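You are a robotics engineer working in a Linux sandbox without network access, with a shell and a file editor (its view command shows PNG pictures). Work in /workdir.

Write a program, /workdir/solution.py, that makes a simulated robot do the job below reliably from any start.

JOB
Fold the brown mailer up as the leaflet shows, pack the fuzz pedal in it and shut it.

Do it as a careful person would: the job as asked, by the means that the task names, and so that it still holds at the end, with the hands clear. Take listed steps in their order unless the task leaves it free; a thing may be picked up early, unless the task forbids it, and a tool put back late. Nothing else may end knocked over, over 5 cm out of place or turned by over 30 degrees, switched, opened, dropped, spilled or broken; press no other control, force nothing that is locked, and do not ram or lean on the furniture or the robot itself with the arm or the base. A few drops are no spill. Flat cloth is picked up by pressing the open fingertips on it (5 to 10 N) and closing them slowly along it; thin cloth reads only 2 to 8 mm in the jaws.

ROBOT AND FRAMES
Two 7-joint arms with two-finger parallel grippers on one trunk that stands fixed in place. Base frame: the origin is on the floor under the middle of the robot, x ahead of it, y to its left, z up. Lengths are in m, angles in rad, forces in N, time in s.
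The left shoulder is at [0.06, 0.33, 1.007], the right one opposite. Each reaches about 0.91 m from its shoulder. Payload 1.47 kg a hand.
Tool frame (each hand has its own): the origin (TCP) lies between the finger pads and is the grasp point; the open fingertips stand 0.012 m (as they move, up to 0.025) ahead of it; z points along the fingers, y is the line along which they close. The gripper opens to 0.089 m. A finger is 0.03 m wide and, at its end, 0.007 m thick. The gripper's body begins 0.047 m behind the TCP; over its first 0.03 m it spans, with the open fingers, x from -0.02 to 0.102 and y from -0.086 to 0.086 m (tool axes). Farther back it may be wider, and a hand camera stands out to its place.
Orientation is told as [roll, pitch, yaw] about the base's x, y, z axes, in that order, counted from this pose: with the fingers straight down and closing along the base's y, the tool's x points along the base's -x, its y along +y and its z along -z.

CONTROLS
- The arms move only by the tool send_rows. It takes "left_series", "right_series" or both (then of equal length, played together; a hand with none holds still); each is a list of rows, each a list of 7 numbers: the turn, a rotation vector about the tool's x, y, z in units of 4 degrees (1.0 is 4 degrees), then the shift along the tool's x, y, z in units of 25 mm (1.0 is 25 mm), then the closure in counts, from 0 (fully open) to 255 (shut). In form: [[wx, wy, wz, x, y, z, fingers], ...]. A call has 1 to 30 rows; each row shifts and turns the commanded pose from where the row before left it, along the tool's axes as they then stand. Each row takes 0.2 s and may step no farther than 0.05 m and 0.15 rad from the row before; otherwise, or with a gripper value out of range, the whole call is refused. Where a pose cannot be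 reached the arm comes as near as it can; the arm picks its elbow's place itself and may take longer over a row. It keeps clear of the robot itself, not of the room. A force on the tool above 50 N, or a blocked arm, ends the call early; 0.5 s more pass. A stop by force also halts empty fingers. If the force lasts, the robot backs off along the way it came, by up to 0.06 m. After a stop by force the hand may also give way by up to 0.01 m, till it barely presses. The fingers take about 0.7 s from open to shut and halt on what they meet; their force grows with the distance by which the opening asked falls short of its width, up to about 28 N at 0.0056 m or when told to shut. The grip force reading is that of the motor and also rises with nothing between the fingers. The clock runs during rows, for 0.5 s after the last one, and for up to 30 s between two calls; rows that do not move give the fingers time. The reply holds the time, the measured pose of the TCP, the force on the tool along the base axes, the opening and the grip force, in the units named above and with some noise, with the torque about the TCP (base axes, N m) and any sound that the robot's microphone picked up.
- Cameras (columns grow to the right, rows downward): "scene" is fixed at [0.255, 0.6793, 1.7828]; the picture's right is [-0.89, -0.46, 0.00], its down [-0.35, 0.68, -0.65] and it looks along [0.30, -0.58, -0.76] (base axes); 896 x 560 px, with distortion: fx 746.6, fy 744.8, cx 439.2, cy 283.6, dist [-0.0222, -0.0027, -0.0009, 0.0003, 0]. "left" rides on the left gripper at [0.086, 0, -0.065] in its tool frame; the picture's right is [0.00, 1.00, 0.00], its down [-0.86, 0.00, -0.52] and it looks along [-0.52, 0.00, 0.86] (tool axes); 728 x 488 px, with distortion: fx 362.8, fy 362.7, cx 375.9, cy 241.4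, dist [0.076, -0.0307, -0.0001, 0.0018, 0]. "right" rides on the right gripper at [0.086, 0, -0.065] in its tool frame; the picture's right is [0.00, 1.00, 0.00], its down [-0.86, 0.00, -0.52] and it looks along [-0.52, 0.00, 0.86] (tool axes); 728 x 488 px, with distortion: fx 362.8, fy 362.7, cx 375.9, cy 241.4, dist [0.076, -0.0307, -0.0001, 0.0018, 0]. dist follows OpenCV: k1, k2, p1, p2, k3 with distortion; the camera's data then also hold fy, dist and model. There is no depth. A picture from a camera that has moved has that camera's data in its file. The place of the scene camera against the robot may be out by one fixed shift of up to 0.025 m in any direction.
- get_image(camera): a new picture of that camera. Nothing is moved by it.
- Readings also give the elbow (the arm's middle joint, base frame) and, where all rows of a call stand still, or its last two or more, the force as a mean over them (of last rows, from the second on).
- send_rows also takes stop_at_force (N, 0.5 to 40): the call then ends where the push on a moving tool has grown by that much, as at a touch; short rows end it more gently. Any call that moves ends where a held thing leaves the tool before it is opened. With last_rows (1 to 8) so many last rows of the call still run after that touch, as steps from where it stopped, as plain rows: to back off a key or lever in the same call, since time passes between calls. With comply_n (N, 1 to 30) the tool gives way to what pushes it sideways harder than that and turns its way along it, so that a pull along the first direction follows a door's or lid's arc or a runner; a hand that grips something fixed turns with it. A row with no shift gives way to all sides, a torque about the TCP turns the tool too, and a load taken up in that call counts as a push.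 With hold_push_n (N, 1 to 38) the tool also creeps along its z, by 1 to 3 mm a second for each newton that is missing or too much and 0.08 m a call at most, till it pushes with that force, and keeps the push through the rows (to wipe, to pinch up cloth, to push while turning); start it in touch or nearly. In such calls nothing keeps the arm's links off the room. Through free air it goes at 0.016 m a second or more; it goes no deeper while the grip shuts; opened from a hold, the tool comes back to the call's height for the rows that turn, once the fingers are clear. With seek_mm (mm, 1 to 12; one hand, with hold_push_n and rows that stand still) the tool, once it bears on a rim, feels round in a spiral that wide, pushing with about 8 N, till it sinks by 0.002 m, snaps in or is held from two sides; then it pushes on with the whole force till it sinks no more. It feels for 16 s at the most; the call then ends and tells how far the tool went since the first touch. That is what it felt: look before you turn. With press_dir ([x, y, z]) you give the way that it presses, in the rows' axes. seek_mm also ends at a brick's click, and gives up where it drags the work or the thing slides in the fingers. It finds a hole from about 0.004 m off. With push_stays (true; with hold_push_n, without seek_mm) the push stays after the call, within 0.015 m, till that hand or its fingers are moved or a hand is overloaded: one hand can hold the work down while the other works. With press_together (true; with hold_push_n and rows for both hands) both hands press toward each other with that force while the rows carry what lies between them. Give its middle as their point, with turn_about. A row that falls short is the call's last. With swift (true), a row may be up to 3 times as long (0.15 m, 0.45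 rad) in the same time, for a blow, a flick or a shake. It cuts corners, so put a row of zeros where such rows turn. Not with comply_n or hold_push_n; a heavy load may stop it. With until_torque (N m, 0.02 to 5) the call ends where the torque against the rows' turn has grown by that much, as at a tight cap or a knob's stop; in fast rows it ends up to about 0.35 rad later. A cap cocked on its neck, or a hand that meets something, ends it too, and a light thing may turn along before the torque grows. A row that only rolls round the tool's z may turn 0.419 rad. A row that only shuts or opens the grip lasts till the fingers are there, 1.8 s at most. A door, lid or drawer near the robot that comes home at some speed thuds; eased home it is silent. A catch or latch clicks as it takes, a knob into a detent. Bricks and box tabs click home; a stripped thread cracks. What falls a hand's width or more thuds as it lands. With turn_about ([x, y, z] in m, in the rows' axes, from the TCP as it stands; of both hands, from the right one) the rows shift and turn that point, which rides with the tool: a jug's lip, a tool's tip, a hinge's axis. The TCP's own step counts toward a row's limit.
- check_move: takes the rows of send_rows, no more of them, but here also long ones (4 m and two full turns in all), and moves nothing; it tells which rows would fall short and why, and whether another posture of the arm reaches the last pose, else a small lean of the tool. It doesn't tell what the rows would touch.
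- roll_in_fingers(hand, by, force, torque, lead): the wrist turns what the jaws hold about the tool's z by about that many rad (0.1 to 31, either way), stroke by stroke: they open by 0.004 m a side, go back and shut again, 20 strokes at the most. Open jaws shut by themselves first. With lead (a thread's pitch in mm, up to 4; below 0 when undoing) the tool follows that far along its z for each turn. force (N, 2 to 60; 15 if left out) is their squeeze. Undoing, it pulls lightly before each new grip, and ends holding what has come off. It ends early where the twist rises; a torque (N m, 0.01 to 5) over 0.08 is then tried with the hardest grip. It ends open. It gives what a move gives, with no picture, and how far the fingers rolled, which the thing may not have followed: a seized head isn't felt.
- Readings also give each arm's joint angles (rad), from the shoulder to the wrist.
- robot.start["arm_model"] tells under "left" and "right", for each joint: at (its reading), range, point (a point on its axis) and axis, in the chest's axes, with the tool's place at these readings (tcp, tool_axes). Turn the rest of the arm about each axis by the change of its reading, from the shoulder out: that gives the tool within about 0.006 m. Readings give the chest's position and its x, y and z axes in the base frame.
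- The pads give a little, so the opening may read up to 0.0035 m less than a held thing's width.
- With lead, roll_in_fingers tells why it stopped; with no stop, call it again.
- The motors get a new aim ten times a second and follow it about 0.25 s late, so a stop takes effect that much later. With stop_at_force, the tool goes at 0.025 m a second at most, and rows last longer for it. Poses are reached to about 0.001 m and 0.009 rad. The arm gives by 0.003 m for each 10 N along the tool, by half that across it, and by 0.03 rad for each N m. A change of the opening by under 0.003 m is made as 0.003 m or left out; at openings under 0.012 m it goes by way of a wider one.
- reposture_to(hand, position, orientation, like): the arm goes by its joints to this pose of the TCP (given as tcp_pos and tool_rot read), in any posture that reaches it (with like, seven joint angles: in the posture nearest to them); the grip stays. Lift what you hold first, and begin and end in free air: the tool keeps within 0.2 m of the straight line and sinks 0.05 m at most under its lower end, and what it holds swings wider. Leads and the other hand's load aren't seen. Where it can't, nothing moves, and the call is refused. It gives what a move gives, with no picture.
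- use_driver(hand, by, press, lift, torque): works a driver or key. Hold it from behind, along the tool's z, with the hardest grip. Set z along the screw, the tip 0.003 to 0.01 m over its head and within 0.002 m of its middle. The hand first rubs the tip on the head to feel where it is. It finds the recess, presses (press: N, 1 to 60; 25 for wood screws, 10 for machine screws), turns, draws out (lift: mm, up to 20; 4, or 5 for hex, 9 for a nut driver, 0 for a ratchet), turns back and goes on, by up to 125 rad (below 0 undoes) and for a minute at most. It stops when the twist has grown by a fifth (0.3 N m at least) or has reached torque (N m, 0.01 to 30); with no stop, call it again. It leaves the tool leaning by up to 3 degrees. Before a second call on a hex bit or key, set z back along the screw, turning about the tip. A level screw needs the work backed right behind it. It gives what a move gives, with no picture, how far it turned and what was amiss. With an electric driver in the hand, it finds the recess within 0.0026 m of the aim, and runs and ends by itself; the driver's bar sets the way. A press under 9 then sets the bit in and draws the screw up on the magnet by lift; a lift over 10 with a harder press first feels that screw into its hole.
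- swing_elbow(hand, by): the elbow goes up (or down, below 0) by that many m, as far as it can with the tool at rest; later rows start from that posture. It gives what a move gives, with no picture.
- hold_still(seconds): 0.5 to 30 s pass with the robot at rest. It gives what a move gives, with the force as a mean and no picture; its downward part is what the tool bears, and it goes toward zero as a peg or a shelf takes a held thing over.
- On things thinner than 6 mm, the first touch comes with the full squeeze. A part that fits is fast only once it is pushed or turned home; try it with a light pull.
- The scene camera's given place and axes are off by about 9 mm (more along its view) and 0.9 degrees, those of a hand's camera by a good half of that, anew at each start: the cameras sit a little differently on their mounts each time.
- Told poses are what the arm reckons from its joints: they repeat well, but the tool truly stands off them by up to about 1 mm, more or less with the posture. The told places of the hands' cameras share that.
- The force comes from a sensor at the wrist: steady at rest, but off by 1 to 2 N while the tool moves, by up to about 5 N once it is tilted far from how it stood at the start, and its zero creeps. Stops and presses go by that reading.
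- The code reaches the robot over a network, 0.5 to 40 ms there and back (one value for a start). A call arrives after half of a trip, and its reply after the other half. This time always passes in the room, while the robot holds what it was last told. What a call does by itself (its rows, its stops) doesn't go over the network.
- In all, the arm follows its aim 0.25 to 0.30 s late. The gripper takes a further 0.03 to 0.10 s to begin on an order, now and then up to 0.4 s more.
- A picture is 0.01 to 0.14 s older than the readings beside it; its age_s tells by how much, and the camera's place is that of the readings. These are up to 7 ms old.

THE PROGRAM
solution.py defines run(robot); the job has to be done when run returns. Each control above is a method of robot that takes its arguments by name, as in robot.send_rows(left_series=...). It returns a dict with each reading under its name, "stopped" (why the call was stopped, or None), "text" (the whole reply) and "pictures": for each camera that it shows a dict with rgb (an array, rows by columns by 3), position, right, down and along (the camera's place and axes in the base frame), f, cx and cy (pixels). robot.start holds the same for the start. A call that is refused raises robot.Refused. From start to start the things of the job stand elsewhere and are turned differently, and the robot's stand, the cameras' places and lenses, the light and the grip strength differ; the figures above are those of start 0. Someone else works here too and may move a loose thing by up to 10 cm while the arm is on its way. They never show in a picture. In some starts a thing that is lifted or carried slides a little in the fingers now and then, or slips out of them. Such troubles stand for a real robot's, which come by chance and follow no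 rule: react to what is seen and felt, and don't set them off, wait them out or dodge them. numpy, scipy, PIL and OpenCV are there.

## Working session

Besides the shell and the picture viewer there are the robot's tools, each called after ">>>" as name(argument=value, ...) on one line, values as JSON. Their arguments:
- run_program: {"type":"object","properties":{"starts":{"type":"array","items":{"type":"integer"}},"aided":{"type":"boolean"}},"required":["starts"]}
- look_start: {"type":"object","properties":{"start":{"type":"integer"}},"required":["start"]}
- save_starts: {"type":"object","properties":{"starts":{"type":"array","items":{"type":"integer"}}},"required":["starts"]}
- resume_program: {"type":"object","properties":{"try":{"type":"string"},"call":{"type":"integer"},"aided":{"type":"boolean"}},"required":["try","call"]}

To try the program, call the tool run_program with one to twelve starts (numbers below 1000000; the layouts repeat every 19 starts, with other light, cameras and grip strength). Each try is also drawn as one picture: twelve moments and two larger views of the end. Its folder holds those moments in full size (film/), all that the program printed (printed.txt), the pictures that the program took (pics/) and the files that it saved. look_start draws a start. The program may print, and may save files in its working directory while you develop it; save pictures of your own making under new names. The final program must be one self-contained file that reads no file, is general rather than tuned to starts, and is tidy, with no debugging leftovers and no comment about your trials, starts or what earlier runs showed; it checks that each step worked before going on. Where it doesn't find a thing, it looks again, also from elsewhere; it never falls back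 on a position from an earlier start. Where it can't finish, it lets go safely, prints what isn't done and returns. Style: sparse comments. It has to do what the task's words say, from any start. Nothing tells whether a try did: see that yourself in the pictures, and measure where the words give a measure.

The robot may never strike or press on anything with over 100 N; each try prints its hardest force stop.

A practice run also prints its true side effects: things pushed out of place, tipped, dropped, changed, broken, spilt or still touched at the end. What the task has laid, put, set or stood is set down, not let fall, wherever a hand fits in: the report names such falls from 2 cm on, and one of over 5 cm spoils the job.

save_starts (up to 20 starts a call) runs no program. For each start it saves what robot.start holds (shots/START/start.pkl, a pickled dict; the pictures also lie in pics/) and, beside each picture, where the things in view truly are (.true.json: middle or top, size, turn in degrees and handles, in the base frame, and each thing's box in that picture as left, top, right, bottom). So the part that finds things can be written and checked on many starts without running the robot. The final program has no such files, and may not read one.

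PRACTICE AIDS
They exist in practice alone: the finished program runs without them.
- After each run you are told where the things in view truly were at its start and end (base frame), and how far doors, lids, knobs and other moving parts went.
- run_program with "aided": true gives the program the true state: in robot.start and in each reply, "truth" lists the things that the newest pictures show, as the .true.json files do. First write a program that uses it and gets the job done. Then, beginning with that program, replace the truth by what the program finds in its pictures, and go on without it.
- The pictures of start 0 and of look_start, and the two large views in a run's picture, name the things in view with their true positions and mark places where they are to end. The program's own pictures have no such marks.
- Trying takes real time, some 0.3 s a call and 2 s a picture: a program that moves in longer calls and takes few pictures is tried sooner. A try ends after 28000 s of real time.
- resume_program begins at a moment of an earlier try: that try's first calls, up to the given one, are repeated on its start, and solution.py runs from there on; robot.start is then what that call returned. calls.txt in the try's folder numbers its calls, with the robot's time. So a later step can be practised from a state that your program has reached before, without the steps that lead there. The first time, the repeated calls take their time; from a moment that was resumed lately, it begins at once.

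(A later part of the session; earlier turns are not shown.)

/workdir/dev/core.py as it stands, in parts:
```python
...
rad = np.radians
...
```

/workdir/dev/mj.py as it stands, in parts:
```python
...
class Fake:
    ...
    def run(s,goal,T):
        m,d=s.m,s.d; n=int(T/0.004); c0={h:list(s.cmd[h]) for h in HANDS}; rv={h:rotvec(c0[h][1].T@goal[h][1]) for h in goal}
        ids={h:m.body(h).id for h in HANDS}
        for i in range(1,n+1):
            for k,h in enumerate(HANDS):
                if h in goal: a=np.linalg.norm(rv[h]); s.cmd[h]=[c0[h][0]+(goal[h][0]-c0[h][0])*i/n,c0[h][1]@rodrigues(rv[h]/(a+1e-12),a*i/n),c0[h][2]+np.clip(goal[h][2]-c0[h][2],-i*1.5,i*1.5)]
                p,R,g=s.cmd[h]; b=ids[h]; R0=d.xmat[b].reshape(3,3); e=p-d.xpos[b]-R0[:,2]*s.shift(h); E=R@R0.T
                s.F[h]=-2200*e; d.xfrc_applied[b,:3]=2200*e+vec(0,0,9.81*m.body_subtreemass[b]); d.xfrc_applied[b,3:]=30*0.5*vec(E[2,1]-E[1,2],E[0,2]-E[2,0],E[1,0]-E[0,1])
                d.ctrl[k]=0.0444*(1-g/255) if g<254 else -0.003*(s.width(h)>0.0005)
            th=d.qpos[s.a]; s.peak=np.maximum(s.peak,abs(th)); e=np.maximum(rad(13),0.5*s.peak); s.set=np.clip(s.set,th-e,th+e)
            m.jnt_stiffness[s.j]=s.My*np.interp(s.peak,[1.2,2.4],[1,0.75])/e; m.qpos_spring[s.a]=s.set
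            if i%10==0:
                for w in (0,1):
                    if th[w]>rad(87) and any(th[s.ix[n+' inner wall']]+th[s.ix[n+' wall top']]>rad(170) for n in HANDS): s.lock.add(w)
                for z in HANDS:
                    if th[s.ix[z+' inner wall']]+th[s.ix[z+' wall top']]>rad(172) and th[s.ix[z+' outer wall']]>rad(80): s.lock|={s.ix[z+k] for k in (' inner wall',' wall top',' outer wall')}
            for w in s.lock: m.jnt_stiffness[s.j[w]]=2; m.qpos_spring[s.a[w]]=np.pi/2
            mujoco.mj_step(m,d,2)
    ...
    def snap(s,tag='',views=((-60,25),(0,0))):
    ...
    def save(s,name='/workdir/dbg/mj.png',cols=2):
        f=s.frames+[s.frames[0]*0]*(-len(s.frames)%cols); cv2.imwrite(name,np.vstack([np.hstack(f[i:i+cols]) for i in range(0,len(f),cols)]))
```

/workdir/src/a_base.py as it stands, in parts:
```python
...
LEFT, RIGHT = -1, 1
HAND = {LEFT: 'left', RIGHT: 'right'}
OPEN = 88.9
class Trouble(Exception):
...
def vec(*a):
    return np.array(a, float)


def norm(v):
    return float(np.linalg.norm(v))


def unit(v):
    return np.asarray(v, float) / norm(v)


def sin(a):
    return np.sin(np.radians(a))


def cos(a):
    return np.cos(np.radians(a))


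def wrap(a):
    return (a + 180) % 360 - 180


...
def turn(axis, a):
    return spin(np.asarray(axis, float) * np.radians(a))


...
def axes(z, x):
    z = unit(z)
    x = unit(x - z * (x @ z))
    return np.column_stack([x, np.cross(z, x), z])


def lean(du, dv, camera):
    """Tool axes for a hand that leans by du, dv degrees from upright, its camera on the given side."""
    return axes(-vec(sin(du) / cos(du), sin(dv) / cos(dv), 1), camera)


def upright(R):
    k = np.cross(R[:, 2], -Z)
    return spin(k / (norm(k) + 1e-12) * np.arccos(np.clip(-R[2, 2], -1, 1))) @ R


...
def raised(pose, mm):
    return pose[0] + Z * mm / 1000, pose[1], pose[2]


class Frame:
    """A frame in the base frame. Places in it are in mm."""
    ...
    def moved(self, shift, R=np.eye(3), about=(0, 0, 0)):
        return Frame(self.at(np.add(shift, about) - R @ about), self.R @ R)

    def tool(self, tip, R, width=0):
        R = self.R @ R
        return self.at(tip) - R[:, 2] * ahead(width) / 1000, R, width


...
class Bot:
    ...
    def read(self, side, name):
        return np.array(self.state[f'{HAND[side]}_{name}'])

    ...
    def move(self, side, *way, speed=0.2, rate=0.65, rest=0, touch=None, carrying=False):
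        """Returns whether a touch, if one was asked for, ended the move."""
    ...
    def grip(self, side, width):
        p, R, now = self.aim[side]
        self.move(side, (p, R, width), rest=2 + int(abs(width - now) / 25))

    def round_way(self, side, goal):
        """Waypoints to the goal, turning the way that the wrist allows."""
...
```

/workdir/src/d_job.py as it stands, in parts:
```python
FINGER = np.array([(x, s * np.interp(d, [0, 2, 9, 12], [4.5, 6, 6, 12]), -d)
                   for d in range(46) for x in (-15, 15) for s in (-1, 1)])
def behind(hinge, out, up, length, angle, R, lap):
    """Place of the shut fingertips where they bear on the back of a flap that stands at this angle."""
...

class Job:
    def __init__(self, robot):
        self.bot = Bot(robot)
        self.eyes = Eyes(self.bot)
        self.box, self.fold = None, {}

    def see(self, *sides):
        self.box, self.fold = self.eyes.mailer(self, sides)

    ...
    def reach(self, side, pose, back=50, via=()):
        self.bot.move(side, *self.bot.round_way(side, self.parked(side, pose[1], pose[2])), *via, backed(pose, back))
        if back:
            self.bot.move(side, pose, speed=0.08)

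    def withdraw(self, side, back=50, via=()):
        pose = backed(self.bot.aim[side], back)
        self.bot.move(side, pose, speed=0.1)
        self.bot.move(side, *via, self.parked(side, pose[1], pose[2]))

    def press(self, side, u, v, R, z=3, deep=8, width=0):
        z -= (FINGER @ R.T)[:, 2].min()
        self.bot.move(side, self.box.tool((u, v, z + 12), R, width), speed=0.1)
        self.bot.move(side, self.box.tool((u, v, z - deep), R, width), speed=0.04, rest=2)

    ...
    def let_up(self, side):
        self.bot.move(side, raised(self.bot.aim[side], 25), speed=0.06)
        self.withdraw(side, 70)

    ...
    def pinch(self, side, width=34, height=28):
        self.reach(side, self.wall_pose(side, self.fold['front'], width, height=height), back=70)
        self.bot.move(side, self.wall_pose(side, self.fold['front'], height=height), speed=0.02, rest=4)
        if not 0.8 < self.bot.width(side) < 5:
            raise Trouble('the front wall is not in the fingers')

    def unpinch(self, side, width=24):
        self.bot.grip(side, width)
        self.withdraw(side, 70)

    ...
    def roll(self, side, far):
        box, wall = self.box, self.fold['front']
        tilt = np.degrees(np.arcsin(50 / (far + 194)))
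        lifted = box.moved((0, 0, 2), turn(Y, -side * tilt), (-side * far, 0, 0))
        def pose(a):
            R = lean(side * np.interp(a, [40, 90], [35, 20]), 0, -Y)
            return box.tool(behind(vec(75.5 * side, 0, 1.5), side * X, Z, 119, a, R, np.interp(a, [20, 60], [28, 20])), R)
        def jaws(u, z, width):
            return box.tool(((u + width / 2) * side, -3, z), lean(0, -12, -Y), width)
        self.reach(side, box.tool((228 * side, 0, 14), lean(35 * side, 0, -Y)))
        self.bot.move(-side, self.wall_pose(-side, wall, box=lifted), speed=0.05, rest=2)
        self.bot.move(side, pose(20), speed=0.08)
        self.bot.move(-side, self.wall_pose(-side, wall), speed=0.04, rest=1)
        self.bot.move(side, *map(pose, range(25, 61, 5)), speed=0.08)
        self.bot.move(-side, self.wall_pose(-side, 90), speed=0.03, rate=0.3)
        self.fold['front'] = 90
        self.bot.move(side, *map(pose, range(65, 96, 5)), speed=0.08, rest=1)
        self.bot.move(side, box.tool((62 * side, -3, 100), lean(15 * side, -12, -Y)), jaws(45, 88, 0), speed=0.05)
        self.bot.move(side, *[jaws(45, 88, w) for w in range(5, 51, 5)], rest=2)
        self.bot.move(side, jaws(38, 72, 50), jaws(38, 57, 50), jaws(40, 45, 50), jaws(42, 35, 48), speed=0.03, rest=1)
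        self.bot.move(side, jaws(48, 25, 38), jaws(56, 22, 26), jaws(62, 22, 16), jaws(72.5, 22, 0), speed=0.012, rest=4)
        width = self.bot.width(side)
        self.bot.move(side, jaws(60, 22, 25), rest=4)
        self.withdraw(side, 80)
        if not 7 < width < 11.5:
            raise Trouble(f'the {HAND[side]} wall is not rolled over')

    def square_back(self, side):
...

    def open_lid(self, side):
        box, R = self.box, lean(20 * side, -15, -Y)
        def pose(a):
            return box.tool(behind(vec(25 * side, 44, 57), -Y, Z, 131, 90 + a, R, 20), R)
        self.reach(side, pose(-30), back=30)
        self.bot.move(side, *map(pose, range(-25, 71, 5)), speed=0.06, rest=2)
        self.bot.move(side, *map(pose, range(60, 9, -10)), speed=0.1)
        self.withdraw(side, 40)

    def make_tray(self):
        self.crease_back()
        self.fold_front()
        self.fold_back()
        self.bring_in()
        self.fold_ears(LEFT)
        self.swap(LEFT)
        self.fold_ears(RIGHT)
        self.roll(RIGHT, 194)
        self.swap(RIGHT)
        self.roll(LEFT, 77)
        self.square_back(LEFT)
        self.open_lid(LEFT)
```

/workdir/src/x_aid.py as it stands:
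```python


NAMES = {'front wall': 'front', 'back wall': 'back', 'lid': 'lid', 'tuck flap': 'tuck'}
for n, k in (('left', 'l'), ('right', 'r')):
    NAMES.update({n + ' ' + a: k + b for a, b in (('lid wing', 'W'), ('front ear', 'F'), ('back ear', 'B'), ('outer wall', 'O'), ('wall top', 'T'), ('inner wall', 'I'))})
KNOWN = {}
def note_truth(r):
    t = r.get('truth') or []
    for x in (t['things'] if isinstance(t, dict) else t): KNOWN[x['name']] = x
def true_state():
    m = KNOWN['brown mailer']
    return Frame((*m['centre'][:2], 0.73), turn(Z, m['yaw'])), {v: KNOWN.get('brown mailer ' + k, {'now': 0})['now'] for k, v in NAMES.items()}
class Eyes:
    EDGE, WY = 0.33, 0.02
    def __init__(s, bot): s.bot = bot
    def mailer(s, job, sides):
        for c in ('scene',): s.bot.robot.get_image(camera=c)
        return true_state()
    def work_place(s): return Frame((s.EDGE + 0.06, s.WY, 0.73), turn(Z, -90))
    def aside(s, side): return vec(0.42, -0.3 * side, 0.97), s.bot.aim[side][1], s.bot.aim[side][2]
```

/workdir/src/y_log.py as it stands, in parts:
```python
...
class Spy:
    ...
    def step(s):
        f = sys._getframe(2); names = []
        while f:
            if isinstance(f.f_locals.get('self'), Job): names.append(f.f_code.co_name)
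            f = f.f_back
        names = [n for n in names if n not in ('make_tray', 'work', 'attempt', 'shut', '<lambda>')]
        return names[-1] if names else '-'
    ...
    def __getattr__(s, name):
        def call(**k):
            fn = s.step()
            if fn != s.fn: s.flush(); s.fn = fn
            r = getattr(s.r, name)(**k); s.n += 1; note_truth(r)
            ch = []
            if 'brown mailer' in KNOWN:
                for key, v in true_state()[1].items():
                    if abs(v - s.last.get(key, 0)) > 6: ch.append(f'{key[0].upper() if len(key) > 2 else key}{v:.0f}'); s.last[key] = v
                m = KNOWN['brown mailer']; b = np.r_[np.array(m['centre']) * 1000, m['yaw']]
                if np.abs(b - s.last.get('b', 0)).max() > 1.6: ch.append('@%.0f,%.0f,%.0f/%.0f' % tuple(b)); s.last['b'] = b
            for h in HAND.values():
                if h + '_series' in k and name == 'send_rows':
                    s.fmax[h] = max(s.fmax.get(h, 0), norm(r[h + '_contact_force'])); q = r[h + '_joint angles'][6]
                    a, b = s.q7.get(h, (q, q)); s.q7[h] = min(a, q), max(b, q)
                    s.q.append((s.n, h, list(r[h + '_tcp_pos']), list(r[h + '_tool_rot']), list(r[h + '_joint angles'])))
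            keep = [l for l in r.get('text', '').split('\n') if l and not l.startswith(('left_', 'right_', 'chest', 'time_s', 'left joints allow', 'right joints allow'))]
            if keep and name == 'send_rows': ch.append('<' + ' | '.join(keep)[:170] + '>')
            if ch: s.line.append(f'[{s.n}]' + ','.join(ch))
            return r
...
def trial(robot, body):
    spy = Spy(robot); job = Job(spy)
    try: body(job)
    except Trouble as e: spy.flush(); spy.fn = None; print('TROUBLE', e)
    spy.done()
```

```bash
cd /workdir; python - <<'E'
s=open('src/d_job.py').read()
s=s.replace('''class Job:''','''def upward(angle):
    """Direction of the lid, or of its tuck flap, at this angle forward from upright."""
    return vec(0, -sin(angle), cos(angle))


LID_HINGE = vec(0, 44, 56.5)


class Job:''')
s=s.replace('''        self.bot.move(side, jaws(60, 22, 25), rest=4)
        self.withdraw(side, 80)
        if not 7 < width < 11.5:
            raise Trouble(f'the {HAND[side]} wall is not rolled over')
''','''        self.bot.move(side, jaws(60, 22, 25), rest=3)
        self.bot.move(side, jaws(60, 72, 25), speed=0.1)
        if not 7 < width < 11.5:
            raise Trouble(f'the {HAND[side]} wall is not rolled over')
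        self.seat(side)

    def seat(self, side):
        """Presses the rolled wall down, so that its tab goes home in the slot."""
        def top(z):
            return self.box.tool((72 * side, 0, z), lean(15 * side, -5, -Y))
        self.bot.move(side, top(72), rest=3)
        self.bot.move(side, top(51), speed=0.02, rest=2)
        self.withdraw(side, 40)
''')
a=s.index("    def open_lid"); b=s.index("    def make_tray")
s=s[:a]+'''    def open_lid(self, side):
        box = self.box
        def pose(a):
            R = lean(20 * side, np.interp(a, [0, 60], [-15, -5]), -Y)
            length = np.interp(a, [20, 60], [131, 105])
            return box.tool(behind(LID_HINGE + 25 * side * X, -Y, Z, length, 90 + a, R, 20), R)
        self.reach(side, pose(-25), back=30)
        self.bot.move(side, *map(pose, range(-20, 96, 5)), speed=0.08, rest=2)
        self.bot.move(side, *map(pose, range(90, 29, -10)), speed=0.1)
        self.withdraw(side, 60)

    def pack(self):
        side, pedal = RIGHT, self.eyes.pedal()
        if abs(wrap(pedal.yaw + 60)) > 90:
            pedal = pedal.moved((0, 0, 0), turn(Z, 180))
        R = lean(0, 0, X)
        self.bot.move(side, *self.bot.round_way(side, pedal.tool((0, 0, 150), R, 70)), pedal.tool((0, 0, 70), R, 70))
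        self.bot.move(side, pedal.tool((0, 0, 16), R, 70), speed=0.06)
        self.bot.move(side, pedal.tool((0, 0, 16), R, 46), rest=2)
        p, Rw, _ = self.bot.aim[side]
        self.bot.move(side, (p, Rw, 0), rest=3)
        def inside(z, width=0):
            return (*self.box.tool((0, -2, z), R, 46)[:2], width)
        beside = self.box.tool((140, -2, 95), R, 46)[:2] + (0,)
        self.bot.move(side, raised(self.bot.aim[side], 20), speed=0.05, carrying=True)
        self.bot.move(side, beside, inside(95), speed=0.1, carrying=True)
        self.bot.move(side, inside(30), speed=0.05, carrying=True)
        self.bot.move(side, inside(14), speed=0.02, touch=3, carrying=True)
        self.bot.grip(side, 52)
        self.withdraw(side, 90)

    def fold_tuck(self, side):
        box, lid = self.box, self.fold['lid']
        def pose(a, width=0):
            along = upward(lid + a)
            return box.tool(LID_HINGE + 85 * upward(lid) + 27 * along + 42 * side * X, axes(-side * X, -along), width)
        self.reach(side, pose(0, 44), back=60)
        self.bot.move(side, pose(0), speed=0.02, rest=4)
        self.bot.move(side, *map(pose, range(5, 111, 5)), rate=0.5, rest=2)
        self.bot.move(side, *map(pose, range(105, 54, -10)))
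        self.bot.grip(side, 24)
        self.withdraw(side, 70)

    def fold_wing(self, side, end=158):
        """A fingertip pushes the wing up, then the jaws close it against the lid."""
        box, lid = self.box, self.fold['lid']
        along, inward, out = upward(lid), upward(lid + 90), side * X
        hinge, R = LID_HINGE + 64.5 * out + 48 * along, axes(-sin(75) * out - cos(75) * along, along)
        def push(a):
            back = out * sin(a) - inward * cos(a)
            return box.tool(hinge + 32 * (out * cos(a) + inward * sin(a)) + back * (1.5 - (FINGER[:48] @ R.T @ back).min()), R)
        def jaws(a, width=None):
            front = 32 * sin(a) - 1.5 * cos(a)
            width = front + np.interp(a, [120, 150], [16, 1.5]) if width is None else width
            return box.tool(hinge + (32 * cos(a) + 1.5 * sin(a) + 4) * out + (front - width / 2) * inward, R, width)
        self.reach(side, push(-25), back=40)
        self.bot.move(side, *map(push, range(-20, 81, 5)), speed=0.06)
        self.bot.move(side, *[jaws(80, w) for w in range(0, 48, 5)], jaws(80), rest=2)
        self.bot.move(side, *map(jaws, range(85, end, 4)), jaws(end), speed=0.02, rest=4)
        self.bot.move(side, *map(jaws, range(end - 5, 74, -8)), speed=0.04)
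        self.withdraw(side, 50)

    def shut(self):
        box = self.box
        hold = lean(-38, 0, -Y)
        self.reach(LEFT, box.tool((-73, 8, 72), hold))
        self.press(LEFT, -73, 8, hold, z=59, deep=6)
        def one_finger(lid, tilt, width=70):
            """The rear finger bears on the lid, 14 mm from its edge."""
            R = lean(0, -tilt, X)
            along, outer = upward(lid), upward(lid - 90)
            rear = -R[:, 1] if R[1, 1] < 0 else R[:, 1]
            if R[:, 2] @ outer > 0:
                tip = LID_HINGE + 85 * along + 14 * R[:, 2] + 1.5 * rear
            else:
                tip = LID_HINGE + 67 * along + 1.5 * outer
                tip = tip + outer * max(0, -6 * (rear @ outer))
            return box.tool(tip - rear * width / 2, R, width)
        def two_fingers(lid, tuck, reach):
            edge = LID_HINGE + 85 * upward(lid)
            rear = edge - 22 * upward(lid) + 1.5 * upward(lid - 90)
            front = edge + reach * upward(lid + tuck) + 1.5 * upward(lid + tuck - 90)
            return box.tool((rear + front) / 2, axes(np.cross(rear - front, X), X), norm(rear - front))
        start = round(self.fold['lid'])
        first = one_finger(start - 8, 0, OPEN)
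        self.reach(RIGHT, first, back=70)
        self.bot.move(RIGHT, *[one_finger(a, np.interp(a, [0, 45], [0, 8]), OPEN) for a in range(start, 46, 5)], speed=0.08)
        self.bot.move(RIGHT, two_fingers(47, 60, 40), speed=0.03, rest=3)
        self.bot.move(RIGHT, *[two_fingers(47, a, np.interp(a, [60, 116], [38, 28])) for a in range(64, 117, 4)], speed=0.02, rest=3)
        self.bot.move(RIGHT, *[two_fingers(a, 116, np.interp(a, [47, 67], [28, 21])) for a in range(49, 68, 2)], speed=0.02, rest=1)
        self.bot.move(RIGHT, one_finger(68, 20, 44), speed=0.02, rest=2)
        self.bot.move(RIGHT, *[one_finger(a, np.interp(a, [68, 85], [20, 0]), 44) for a in range(70, 97, 2)], speed=0.02, rest=3)
        self.bot.move(RIGHT, raised(self.bot.aim[RIGHT], 25), speed=0.02)
        self.withdraw(RIGHT, 50)
        self.let_up(LEFT)

'''+s[b:]
s=s.replace("""        self.open_lid(LEFT)
""","""        self.open_lid(LEFT)

    def finish(self):
        self.unpinch(RIGHT)
        self.see(RIGHT)
        self.pack()
        self.see(RIGHT)
        self.pinch(RIGHT, width=16, height=41)
        self.fold_tuck(LEFT)
        self.fold_wing(LEFT)
        self.unpinch(RIGHT, 12)
        self.see(LEFT)
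        self.pinch(LEFT, width=16, height=41)
        self.fold_wing(RIGHT)
        self.unpinch(LEFT, 12)
        self.see(RIGHT)
        self.shut()
""")
open('src/d_job.py','w').write(s)
s=open('src/x_aid.py').read()
s+='''    def pedal(s):
        m = KNOWN['fuzz pedal']; return Frame((*m['centre'][:2], 0.73), turn(Z, m['yaw']))
'''
open('src/x_aid.py','w').write(s)
s=open('src/y_log.py').read()
s=s.replace("('make_tray', 'work', 'attempt', 'shut', '<lambda>')","('make_tray', 'work', 'attempt', 'finish', '<lambda>')").replace("{key[0].upper() if len(key) > 2 else key}","{key[0].upper() if len(key) > 2 else key}")
s=s.replace("            for h in HAND.values():","""            if 'fuzz pedal' in KNOWN:
                m = KNOWN['fuzz pedal']; b = np.r_[np.array(m['centre']) * 1000, m['yaw'], m['tilt']]
                if np.abs(b - s.last.get('p', 0)).max() > 3: ch.append('P%.0f,%.0f,%.0f/%.0f/%.0f' % tuple(b)); s.last['p'] = b
            for h in HAND.values():""")
open('src/y_log.py','w').write(s)
E
cat > src/z3.py <<'E'
def body(j):
    j.see()
    for s in HAND: j.bot.move(s, j.eyes.aside(s))
    j.pinch(RIGHT); j.open_lid(LEFT); j.finish(); j.see()
def run(robot): trial(robot, body)
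E
cat > dev/t3.py <<'E'
import sys,time,os
os.chdir('/tmp')
M={}; exec(open('/workdir/dev/mj.py').read(),M)
G={}; exec(''.join(open(f'/workdir/src/{n}.py').read() for n in ('a_base','d_job','x_aid','y_log','z3')),G)
A={'front wall':(90,75,142),'back wall':(90,70,137),'lid':(2,2,10)}
for n in ('left','right'): A.update({n+' front ear':(90,78,148),n+' back ear':(90,78,148),n+' outer wall':(90,45,90),n+' wall top':(88,50,99),n+' inner wall':(92,55,109)})
t=time.time(); r=M['Fake'](x=0.44,y=0.02,angles=A); G['run'](r); print(time.time()-t); r.snap('end'); r.save()
E
python dev/t3.py 2>&1 | cut -c1-900
```

```text
1-1 see: [1]F90,B90,lF89,lB89,lO89,lT75,lI98,rF89,rB89,rO89,rT75,rI98,@440,20,732/-90,P633,-200,746/-163/0 | F q7
2-3 -: [2]lI86,rI86 | F l0 r0 q7 l-3.0..-3.0 r-2.7..-2.7
4-7 pinch:  | F r0 q7 r0.1..1.5
8-13 open_lid: [10]L-92 [11]L-48 | F l2 q7 l-3.1..-2.7
14-16 unpinch:  | F r0 q7 r1.4..1.9
17-17 see:  | F q7
18-28 pack: [22]P633,-200,765/-163/0 [23]P438,20,824/90/0 [24]P438,20,759/90/0 [25]P438,20,748/90/0 | F r4 q7 r-0.0..2.3
29-29 see:  | F q7
30-32 pinch:  | F r0 q7 r1.3..1.6
33-42 fold_tuck: [38]L-40,T103,lW-13,P460,29,749/90/0,<!! left lid wing~left BODY 4.5, left lid wing~left LINK 4.5> [39]T51,lW-0,<!! left lid wing~left LINK 3.1> [40]L-47 | F l8 q7 l-0.7..2.1
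43-51 fold_wing: [46]L-13,lW22,@439,21,734/-90,P459,26,752/90/2 [47]@439,20,732/-90 [48]<!! left lid wing~left LINK 2.1> [49]<!! left lid wing~left LINK 1.5> [50]L-47,lW13,P460,28,749/90/0 | F l3 q7 l-1.8..-0.6
52-54 unpinch:  | F r0 q7 r1.3..2.0
55-55 see:  | F q7
56-58 pinch:  | F l0 q7 l1.3..1.5
59-67 fold_wing: [62]L-11,rW21 [64]<!! right lid wing~right LINK 2.3> [65]<!! right lid wing~right LINK 1.6> [66]L-48,rW13 | F r3 q7 r-1.8..-0.6
68-70 unpinch:  | F l0 q7 l1.3..1.8
71-71 see:  | F q7
72-90 shut: [77]@440,17,732/-90,P460,24,749/91/0 [79]L-4,T61,lW6,@374,27,733/-119,P393,24,751/64/2,<!! left lid wing~left BODY 0.4, left lid wing~left LINK 1.7, tuck flap~right BODY 1.5> [80]L-17,lW12,@359,38,733/-124,P378,34,750/59/1,<!! tuck flap~right BODY 2.0, left lid wing~left LINK 1.3> [81]L14,T79,lW-4,@346,17,746/-106,P370,18,756/77/20,<!! tuck flap~right BODY 8.7, tuck flap~right LINK 10.4, left lid wing~left LINK 2.9> [82]L48,lW-42,rW-9,@340,5,760/-94,P368,11,759/86/40,<!! tuck flap~right BODY 8.4, tuck flap~right LINK 11.1, left lid wing~left LINK 0.9, front wall~right LINK 2.3> [83]L16,T98,lW-22,rW4,@335,6,745/-97,P360,10,755/83/18,<!! front wall~right LINK 2.9, tuck flap~right BODY 3.2, tuck flap~right LINK 1.1> [84]L43,T91,lW-15,rW-6,@341,2,761/-94,P368,8,760/86/43,<!! tuck flap~right BODY 11.3> [85]L10,lW-22,rW4,@332,2,746/-93,P357,8,755/87/20,<!! tuck flap~right BODY 6.5>
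91-91 see:  | F q7
32.826064109802246
```

```bash
cd /workdir; python - <<'E'
s=open('src/d_job.py').read()
a=s.index("    def fold_wing"); b=s.index("    def shut")
s=s[:a]+'''    def fold_wing(self, side):
        """A fingertip pushes the wing up, then the jaws press it flat against the lid."""
        box, lid, out = self.box, self.fold['lid'], side * X
        def place(a, give):
            along, inward = upward(lid + give), upward(lid + give + 90)
            return LID_HINGE + 64.5 * out + 36 * along, inward, axes(-sin(80) * out - cos(80) * along, along)
        def push(a):
            hinge, inward, R = place(a, np.interp(a, [0, 20, 50, 85], [0, 24, 24, 12]))
            back = out * sin(a) - inward * cos(a)
            edge = hinge + 28 * (out * cos(a) + inward * sin(a))
            return box.tool(edge + back * (1.5 - (FINGER[:48] @ R.T @ back).min()), R)
        def jaws(a, width=None):
            hinge, inward, R = place(a, np.interp(a, [85, 120], [12, 0]))
            front = 28 * sin(a) - 1.5 * cos(a)
            width = front + np.interp(a, [120, 150], [22, 1.5]) if width is None else width
            return box.tool(hinge + (28 * cos(a) + 1.5 * sin(a) + 2) * out + (front - width / 2) * inward, R, width)
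        self.reach(side, push(-25), back=40)
        self.bot.move(side, *map(push, range(-20, 86, 5)), speed=0.06)
        self.bot.move(side, *[jaws(85, w) for w in range(0, 50, 5)], jaws(85), rest=2)
        self.bot.move(side, *map(jaws, range(90, 171, 5)), speed=0.02, rest=2)
        self.bot.move(side, (*jaws(176)[:2], 0), speed=0.02, rest=4)
        self.bot.move(side, *map(jaws, range(160, 74, -10)), speed=0.04)
        self.withdraw(side, 50)

'''+s[b:]
s=s.replace("27 * along + 42 * side * X","27 * along + 44 * side * X").replace("range(5, 111, 5)), rate=0.5","range(5, 106, 5)), rate=0.5").replace("range(105, 54, -10)","range(95, 54, -10)").replace("range(-20, 96, 5)), speed=0.08","range(-20, 91, 5)), speed=0.08")
open('src/d_job.py','w').write(s)
s=open('dev/mj.py').read()
s=s.replace("e=np.maximum(rad(13),0.5*s.peak)","e=np.maximum(rad(13),0.48*s.peak)")
open('dev/mj.py','w').write(s)
E
python dev/t3.py 2>&1 | cut -c1-900 | tail -n +9
```

```text
30-32 pinch:  | F r0 q7 r1.3..1.6
33-42 fold_tuck: [38]L-38,T98,lW-7,P460,29,749/90/0,<!! left lid wing~left LINK 2.4> [39]T51,lW-0,<!! left lid wing~left LINK 1.5> [40]L-46 | F l6 q7 l-0.6..2.1
43-52 fold_wing: [46]L-27,lW70,@440,20,734/-90,P460,25,752/90/2 [47]L-35,lW80,P460,22,750/90/1 [48]L-45,lW167,@440,19,732/-90 [49]lW180 [50]lW95 | F l4 q7 l-2.1..-0.8
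53-55 unpinch:  | F r0 q7 r1.3..2.0
56-56 see:  | F q7
57-59 pinch:  | F l0 q7 l1.3..1.4
60-69 fold_wing: [63]L-25,rW69,@440,20,734/-90 [64]rW77 [65]L-45,rW167,@440,21,732/-90,P460,26,749/90/0 [66]rW180 [67]rW95 | F r4 q7 r-2.1..-0.7
70-72 unpinch:  | F l0 q7 l1.3..1.8
73-73 see:  | F q7
74-92 shut: [79]@440,16,732/-90,P460,21,748/90/0 [81]L-37,@340,11,732/-90,P360,16,750/90/2 [82]<!! tuck flap~right BODY 0.1> [83]L-12,T57,@336,10,741/-90,P360,16,753/90/13,<!! tuck flap~right BODY 0.9> [84]L66,T46,@352,10,768/-90,P378,16,760/90/59,<!! tuck flap~right BODY 17.0> [85]L47,T72,@342,10,760/-90,P369,16,759/90/41,<!! tuck flap~right BODY 3.4, front wall~right LINK 2.9> [86]T90,@344,10,762/-90,P371,16,760/90/45,<!! tuck flap~right BODY 1.2> [87]L34,T70,@339,10,756/-90,P366,16,758/90/34,<!! tuck flap~right BODY 1.2> [88]L19,T49,@334,10,748/-90,P360,16,756/90/22,<!! tuck flap~right BODY 0.5, tuck flap~right LINK 0.2> [89]L25,@331,10,732/-90,P352,16,748/90/0 | F l9 r17 q7 l-3.9..-1.1 r1.9..3.5
93-93 see:  | F q7
34.562745571136475
```

```bash
cd /workdir; python - <<'E'
s=open('src/d_job.py').read()
a=s.index("    def shut"); b=s.index("    def make_tray")
s=s[:a]+'''    def shut(self):
        """The rear finger brings the lid down, while the front one keeps the tuck flap bent in."""
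        box, hold = self.box, lean(-14, 0, -X)
        self.reach(LEFT, box.tool((-82, -2, 75), hold, 56))
        self.bot.move(LEFT, box.tool((-82, -2, 50), hold, 56), speed=0.02, rest=2)
        def jaws(rear, across, width):
            R = turn(across, -12) @ axes(np.cross(across, X), X)
            return box.tool(rear + across * width / 2 + 25 * X - 15 * R[:, 0], R, width)
        def pushing(lid, tilt, width):
            across = upward(90 + tilt)
            if lid < 10:
                return jaws(LID_HINGE + 85 * upward(lid) + 11 * upward(180 + tilt) - 1.5 * across, across, width)
            outer = upward(lid - 90)
            rear = LID_HINGE + np.interp(lid, [10, 45], [74, 63]) * upward(lid) + 1.5 * outer
            return jaws(rear + outer * max(0, 6 * across @ outer), across, width)
        def tucking(lid, tuck, radius):
            rear = LID_HINGE + 63 * upward(lid) + 1.5 * upward(lid - 90)
            front = LID_HINGE + 85 * upward(lid) + radius * upward(lid + tuck) + 1.5 * upward(lid + tuck - 90)
            return jaws(rear, unit(front - rear), norm(front - rear))
        start = round(self.fold['lid'])
        self.reach(RIGHT, pushing(start - 10, 0, 62), back=70)
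        self.bot.move(RIGHT, *[pushing(a, 0, np.interp(a, [0, 35], [62, 76])) for a in range(start, 46, 5)], speed=0.08)
        self.bot.move(RIGHT, tucking(47, 40, 42), speed=0.03, rest=2)
        self.bot.move(RIGHT, *[tucking(47, a, np.interp(a, [60, 116], [38, 28])) for a in range(48, 117, 4)], speed=0.02, rest=3)
        self.bot.move(RIGHT, *[tucking(a, 116, np.interp(a, [47, 67], [28, 21])) for a in range(49, 68, 2)], speed=0.02, rest=1)
        self.bot.move(RIGHT, pushing(68, 20, 44), speed=0.02, rest=2)
        self.bot.move(RIGHT, *[pushing(a, np.interp(a, [68, 85], [20, 0]), 44) for a in range(70, 97, 2)], speed=0.02, rest=3)
        self.bot.move(RIGHT, raised(self.bot.aim[RIGHT], 25), speed=0.02)
        self.withdraw(RIGHT, 50)
        self.let_up(LEFT)

'''+s[b:]
open('src/d_job.py','w').write(s)
E
python dev/t3.py 2>&1 | cut -c1-900 | tail -n 3
```

```text
74-77 shut: [77]rW103,@443,19,746/-90,P468,24,755/90/20,<!! ARMS within 13, cm 11.8, left WRIST~right WRIST 37.7, right lid wing~right BODY 2.0, lid~right CAM 6.3, right REACH mm 7.3, back wall~right CAM 8.7, left BOX~right WRI> | F l15 r67 q7 l1.7..1.7 r-1.1..-1.1
TROUBLE the right hand was stopped: force
29.215837717056274
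```

```bash
cd /workdir; ls; ls src dev; cat mk.sh; cat src/a_base.py
```

```text
__pycache__
dbg
dev
mk.sh
pics
runs
shots
solution.py
src
start0
dev:
aid.py
core.py
dbg.py
e1.py
e10.py
e11.py
e12.py
e2.py
e3.py
e4.py
e5.py
e6.py
e7.py
e8.py
e9.py
kin.py
mj.py
prim.py
prim2.py
t1.py
t2.py
t3.py
top.py
vis.py

src:
a_base.py
d_job.py
x_aid.py
y_log.py
z1.py
z2.py
z3.py
#!/bin/bash
cd /workdir/src; for n in "$@"; do cat $n.py; done > ../solution.py; python -m py_compile ../solution.py && wc -l ../solution.py
import re

import cv2
import numpy as np
from scipy.optimize import least_squares
from scipy.spatial.transform import Rotation

X, Y, Z = np.eye(3)
DOWN = np.diag([-1.0, 1.0, -1.0])
LEFT, RIGHT = -1, 1
HAND = {LEFT: 'left', RIGHT: 'right'}
OPEN = 88.9


class Trouble(Exception):
    pass


def vec(*a):
    return np.array(a, float)


def norm(v):
    return float(np.linalg.norm(v))


def unit(v):
    return np.asarray(v, float) / norm(v)


def sin(a):
    return np.sin(np.radians(a))


def cos(a):
    return np.cos(np.radians(a))


def wrap(a):
    return (a + 180) % 360 - 180


def spin(v):
    a = norm(v) + 1e-12
    K = np.array([[0, -v[2], v[1]], [v[2], 0, -v[0]], [-v[1], v[0], 0]]) / a
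    return np.eye(3) + np.sin(a) * K + (1 - np.cos(a)) * K @ K


def turn(axis, a):
    return spin(np.asarray(axis, float) * np.radians(a))


def rotvec(R):
    return Rotation.from_matrix(R).as_rotvec()


def axes(z, x):
    z = unit(z)
    x = unit(x - z * (x @ z))
    return np.column_stack([x, np.cross(z, x), z])


def lean(du, dv, camera):
    """Tool axes for a hand that leans by du, dv degrees from upright, its camera on the given side."""
    return axes(-vec(sin(du) / cos(du), sin(dv) / cos(dv), 1), camera)


def upright(R):
    k = np.cross(R[:, 2], -Z)
    return spin(k / (norm(k) + 1e-12) * np.arccos(np.clip(-R[2, 2], -1, 1))) @ R


def ahead(width):
    """How far the fingertips stand ahead of the TCP at this opening, in mm."""
    return np.sqrt(55.0 ** 2 - (width / 2 - 9.0) ** 2) - 29.74


def backed(pose, mm):
    return pose[0] - pose[1][:, 2] * mm / 1000, pose[1], pose[2]


def raised(pose, mm):
    return pose[0] + Z * mm / 1000, pose[1], pose[2]


class Frame:
    """A frame in the base frame. Places in it are in mm."""

    def __init__(self, origin, R):
        self.origin, self.R = np.asarray(origin, float), R

    @property
    def yaw(self):
        return float(np.degrees(np.arctan2(self.R[1, 0], self.R[0, 0])))

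    def at(self, p):
        return self.origin + np.asarray(p, float) @ self.R.T / 1000

    def local(self, p):
        return (np.asarray(p, float) - self.origin) @ self.R * 1000

    def moved(self, shift, R=np.eye(3), about=(0, 0, 0)):
        return Frame(self.at(np.add(shift, about) - R @ about), self.R @ R)

    def tool(self, tip, R, width=0):
        R = self.R @ R
        return self.at(tip) - R[:, 2] * ahead(width) / 1000, R, width


class Arm:
    def __init__(self, model, chest):
        self.at, self.range = np.array(model['at']), np.array(model['range'])
        self.point = np.array(model['point']) + chest
        self.axis = np.array([unit(a) for a in model['axis']])
        self.tcp = np.array(model['tcp']) + chest
        self.R = Rotation.from_matrix(np.array(model['tool_axes']).T).as_matrix()

    def forward(self, q):
        R, t, points, dirs = np.eye(3), np.zeros(3), [], []
        for axis, point, angle in zip(self.axis, self.point, q - self.at):
            points.append(R @ point + t)
            dirs.append(R @ axis)
            step = spin(axis * angle)
            t, R = t + R @ (point - step @ point), R @ step
        return R @ self.tcp + t, R @ self.R, np.array(points), np.array(dirs)

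    def follow(self, q, pose):
        """Joint angles near q for the pose. The last joint may pass its limits."""
        q = np.array(q, float)
        for _ in range(10):
            p, R, points, dirs = self.forward(q)
            error = np.r_[pose[0] - p, 0.3 * rotvec(pose[1] @ R.T)]
            if np.abs(error).max() < 1e-4:
                break
            J = np.vstack([np.cross(dirs, p - points).T, 0.3 * dirs.T])
            step = J.T @ np.linalg.solve(J @ J.T + 1e-4 * np.eye(6), error)
            q += step * min(1, 0.3 / np.abs(step).max())
            q[:6] = np.clip(q[:6], self.range[:6, 0], self.range[:6, 1])
        return q


class Bot:
    """Moves the hands through poses (TCP, tool axes, opening in mm)."""

    def __init__(self, robot):
        self.robot, self.state = robot, robot.start
        chest = np.array(self.state['chest position'])
        self.arm = {s: Arm(self.state['arm_model'][h], chest) for s, h in HAND.items()}
        self.aim = {s: self.pose(s) for s in HAND}

    def read(self, side, name):
        return np.array(self.state[f'{HAND[side]}_{name}'])

    def width(self, side):
        return 1000 * float(self.read(side, 'grip_width'))

    def force(self, side):
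        return self.read(side, 'contact_force')

    def pose(self, side):
        R = Rotation.from_euler('xyz', self.read(side, 'tool_rot')).as_matrix() @ DOWN
        return self.read(side, 'tcp_pos'), R, self.width(side)

    def path(self, side, way, speed=0.2, rate=0.65):
        path = [self.aim[side]]
        for p, R, width in way:
            p0, R0, width0 = path[-1]
            rv = rotvec(R0.T @ R)
            n = int(max(norm(p - p0) / speed, norm(rv) / rate) / 0.2 - 1e-6) + 1
            path += [(p0 + (p - p0) * t, R0 @ spin(rv * t), width0 + (width - width0) * t)
                     for t in np.arange(1, n + 1) / n]
        return path[1:]

    def rows(self, side, path):
        rows = []
        for (p0, R0, _), (p, R, width) in zip([self.aim[side]] + path, path):
            rows.append(np.r_[np.degrees(rotvec(R0.T @ R)) / 4, (p - p0) @ R0 / 0.025,
                              np.clip(255 * (1 - width / OPEN), 0, 255)].tolist())
        return {HAND[side] + '_series': rows}

    def move(self, side, *way, speed=0.2, rate=0.65, rest=0, touch=None, carrying=False):
        """Returns whether a touch, if one was asked for, ended the move."""
        path = self.path(side, way, speed, rate)
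        path += path[-1:] * rest
        while path:
            part, options = path[:30], {'stop_at_force': touch} if touch else {}
            self.state = self.robot.send_rows(**self.rows(side, part), **options)
            stopped = self.state['stopped'] or ('out of reach' if 'short by' in self.state['text'] else '')
            if not stopped:
                self.aim[side], path = part[-1], path[30:]
                continue
            row = re.search(r'in row (\d+)', stopped)
            done = int(row[1]) if row else len(part)
            self.aim[side] = (*self.pose(side)[:2], part[done - 1][2])
            if 'left the tool' in stopped and not carrying:
                path = self.path(side, path[done:] or part[-1:], 0.24, 0.74)
            elif touch and 'as much as was asked' in stopped:
                return True
            else:
                raise Trouble(f'the {HAND[side]} hand was stopped: {stopped}')
        return False

    def grip(self, side, width):
        p, R, now = self.aim[side]
        self.move(side, (p, R, width), rest=2 + int(abs(width - now) / 25))

    def round_way(self, side, goal):
        """Waypoints to the goal, turning the way that the wrist allows."""
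        p0, R0, _ = self.aim[side]
        p, R, width = goal
        quat = Rotation.from_matrix(R @ R0.T).as_quat()
        twist = wrap(np.degrees(2 * np.arctan2(quat[2], quat[3])))
        ways = []
        for a in (twist, twist - np.copysign(360, twist)):
            n = int(abs(a) / 25) + 2
            tilt = rotvec(R0.T @ turn(Z, -a) @ R)
            way = [(p0 + (p - p0) * t, turn(Z, a * t) @ R0 @ spin(tilt * t), width) for t in np.arange(1, n + 1) / n]
            q = self.read(side, 'joint angles')
            for pose in way:
                q = self.arm[side].follow(q, pose)
            ways.append((abs(q[6]), way))
        return min(ways, key=lambda w: w[0])[1]
```

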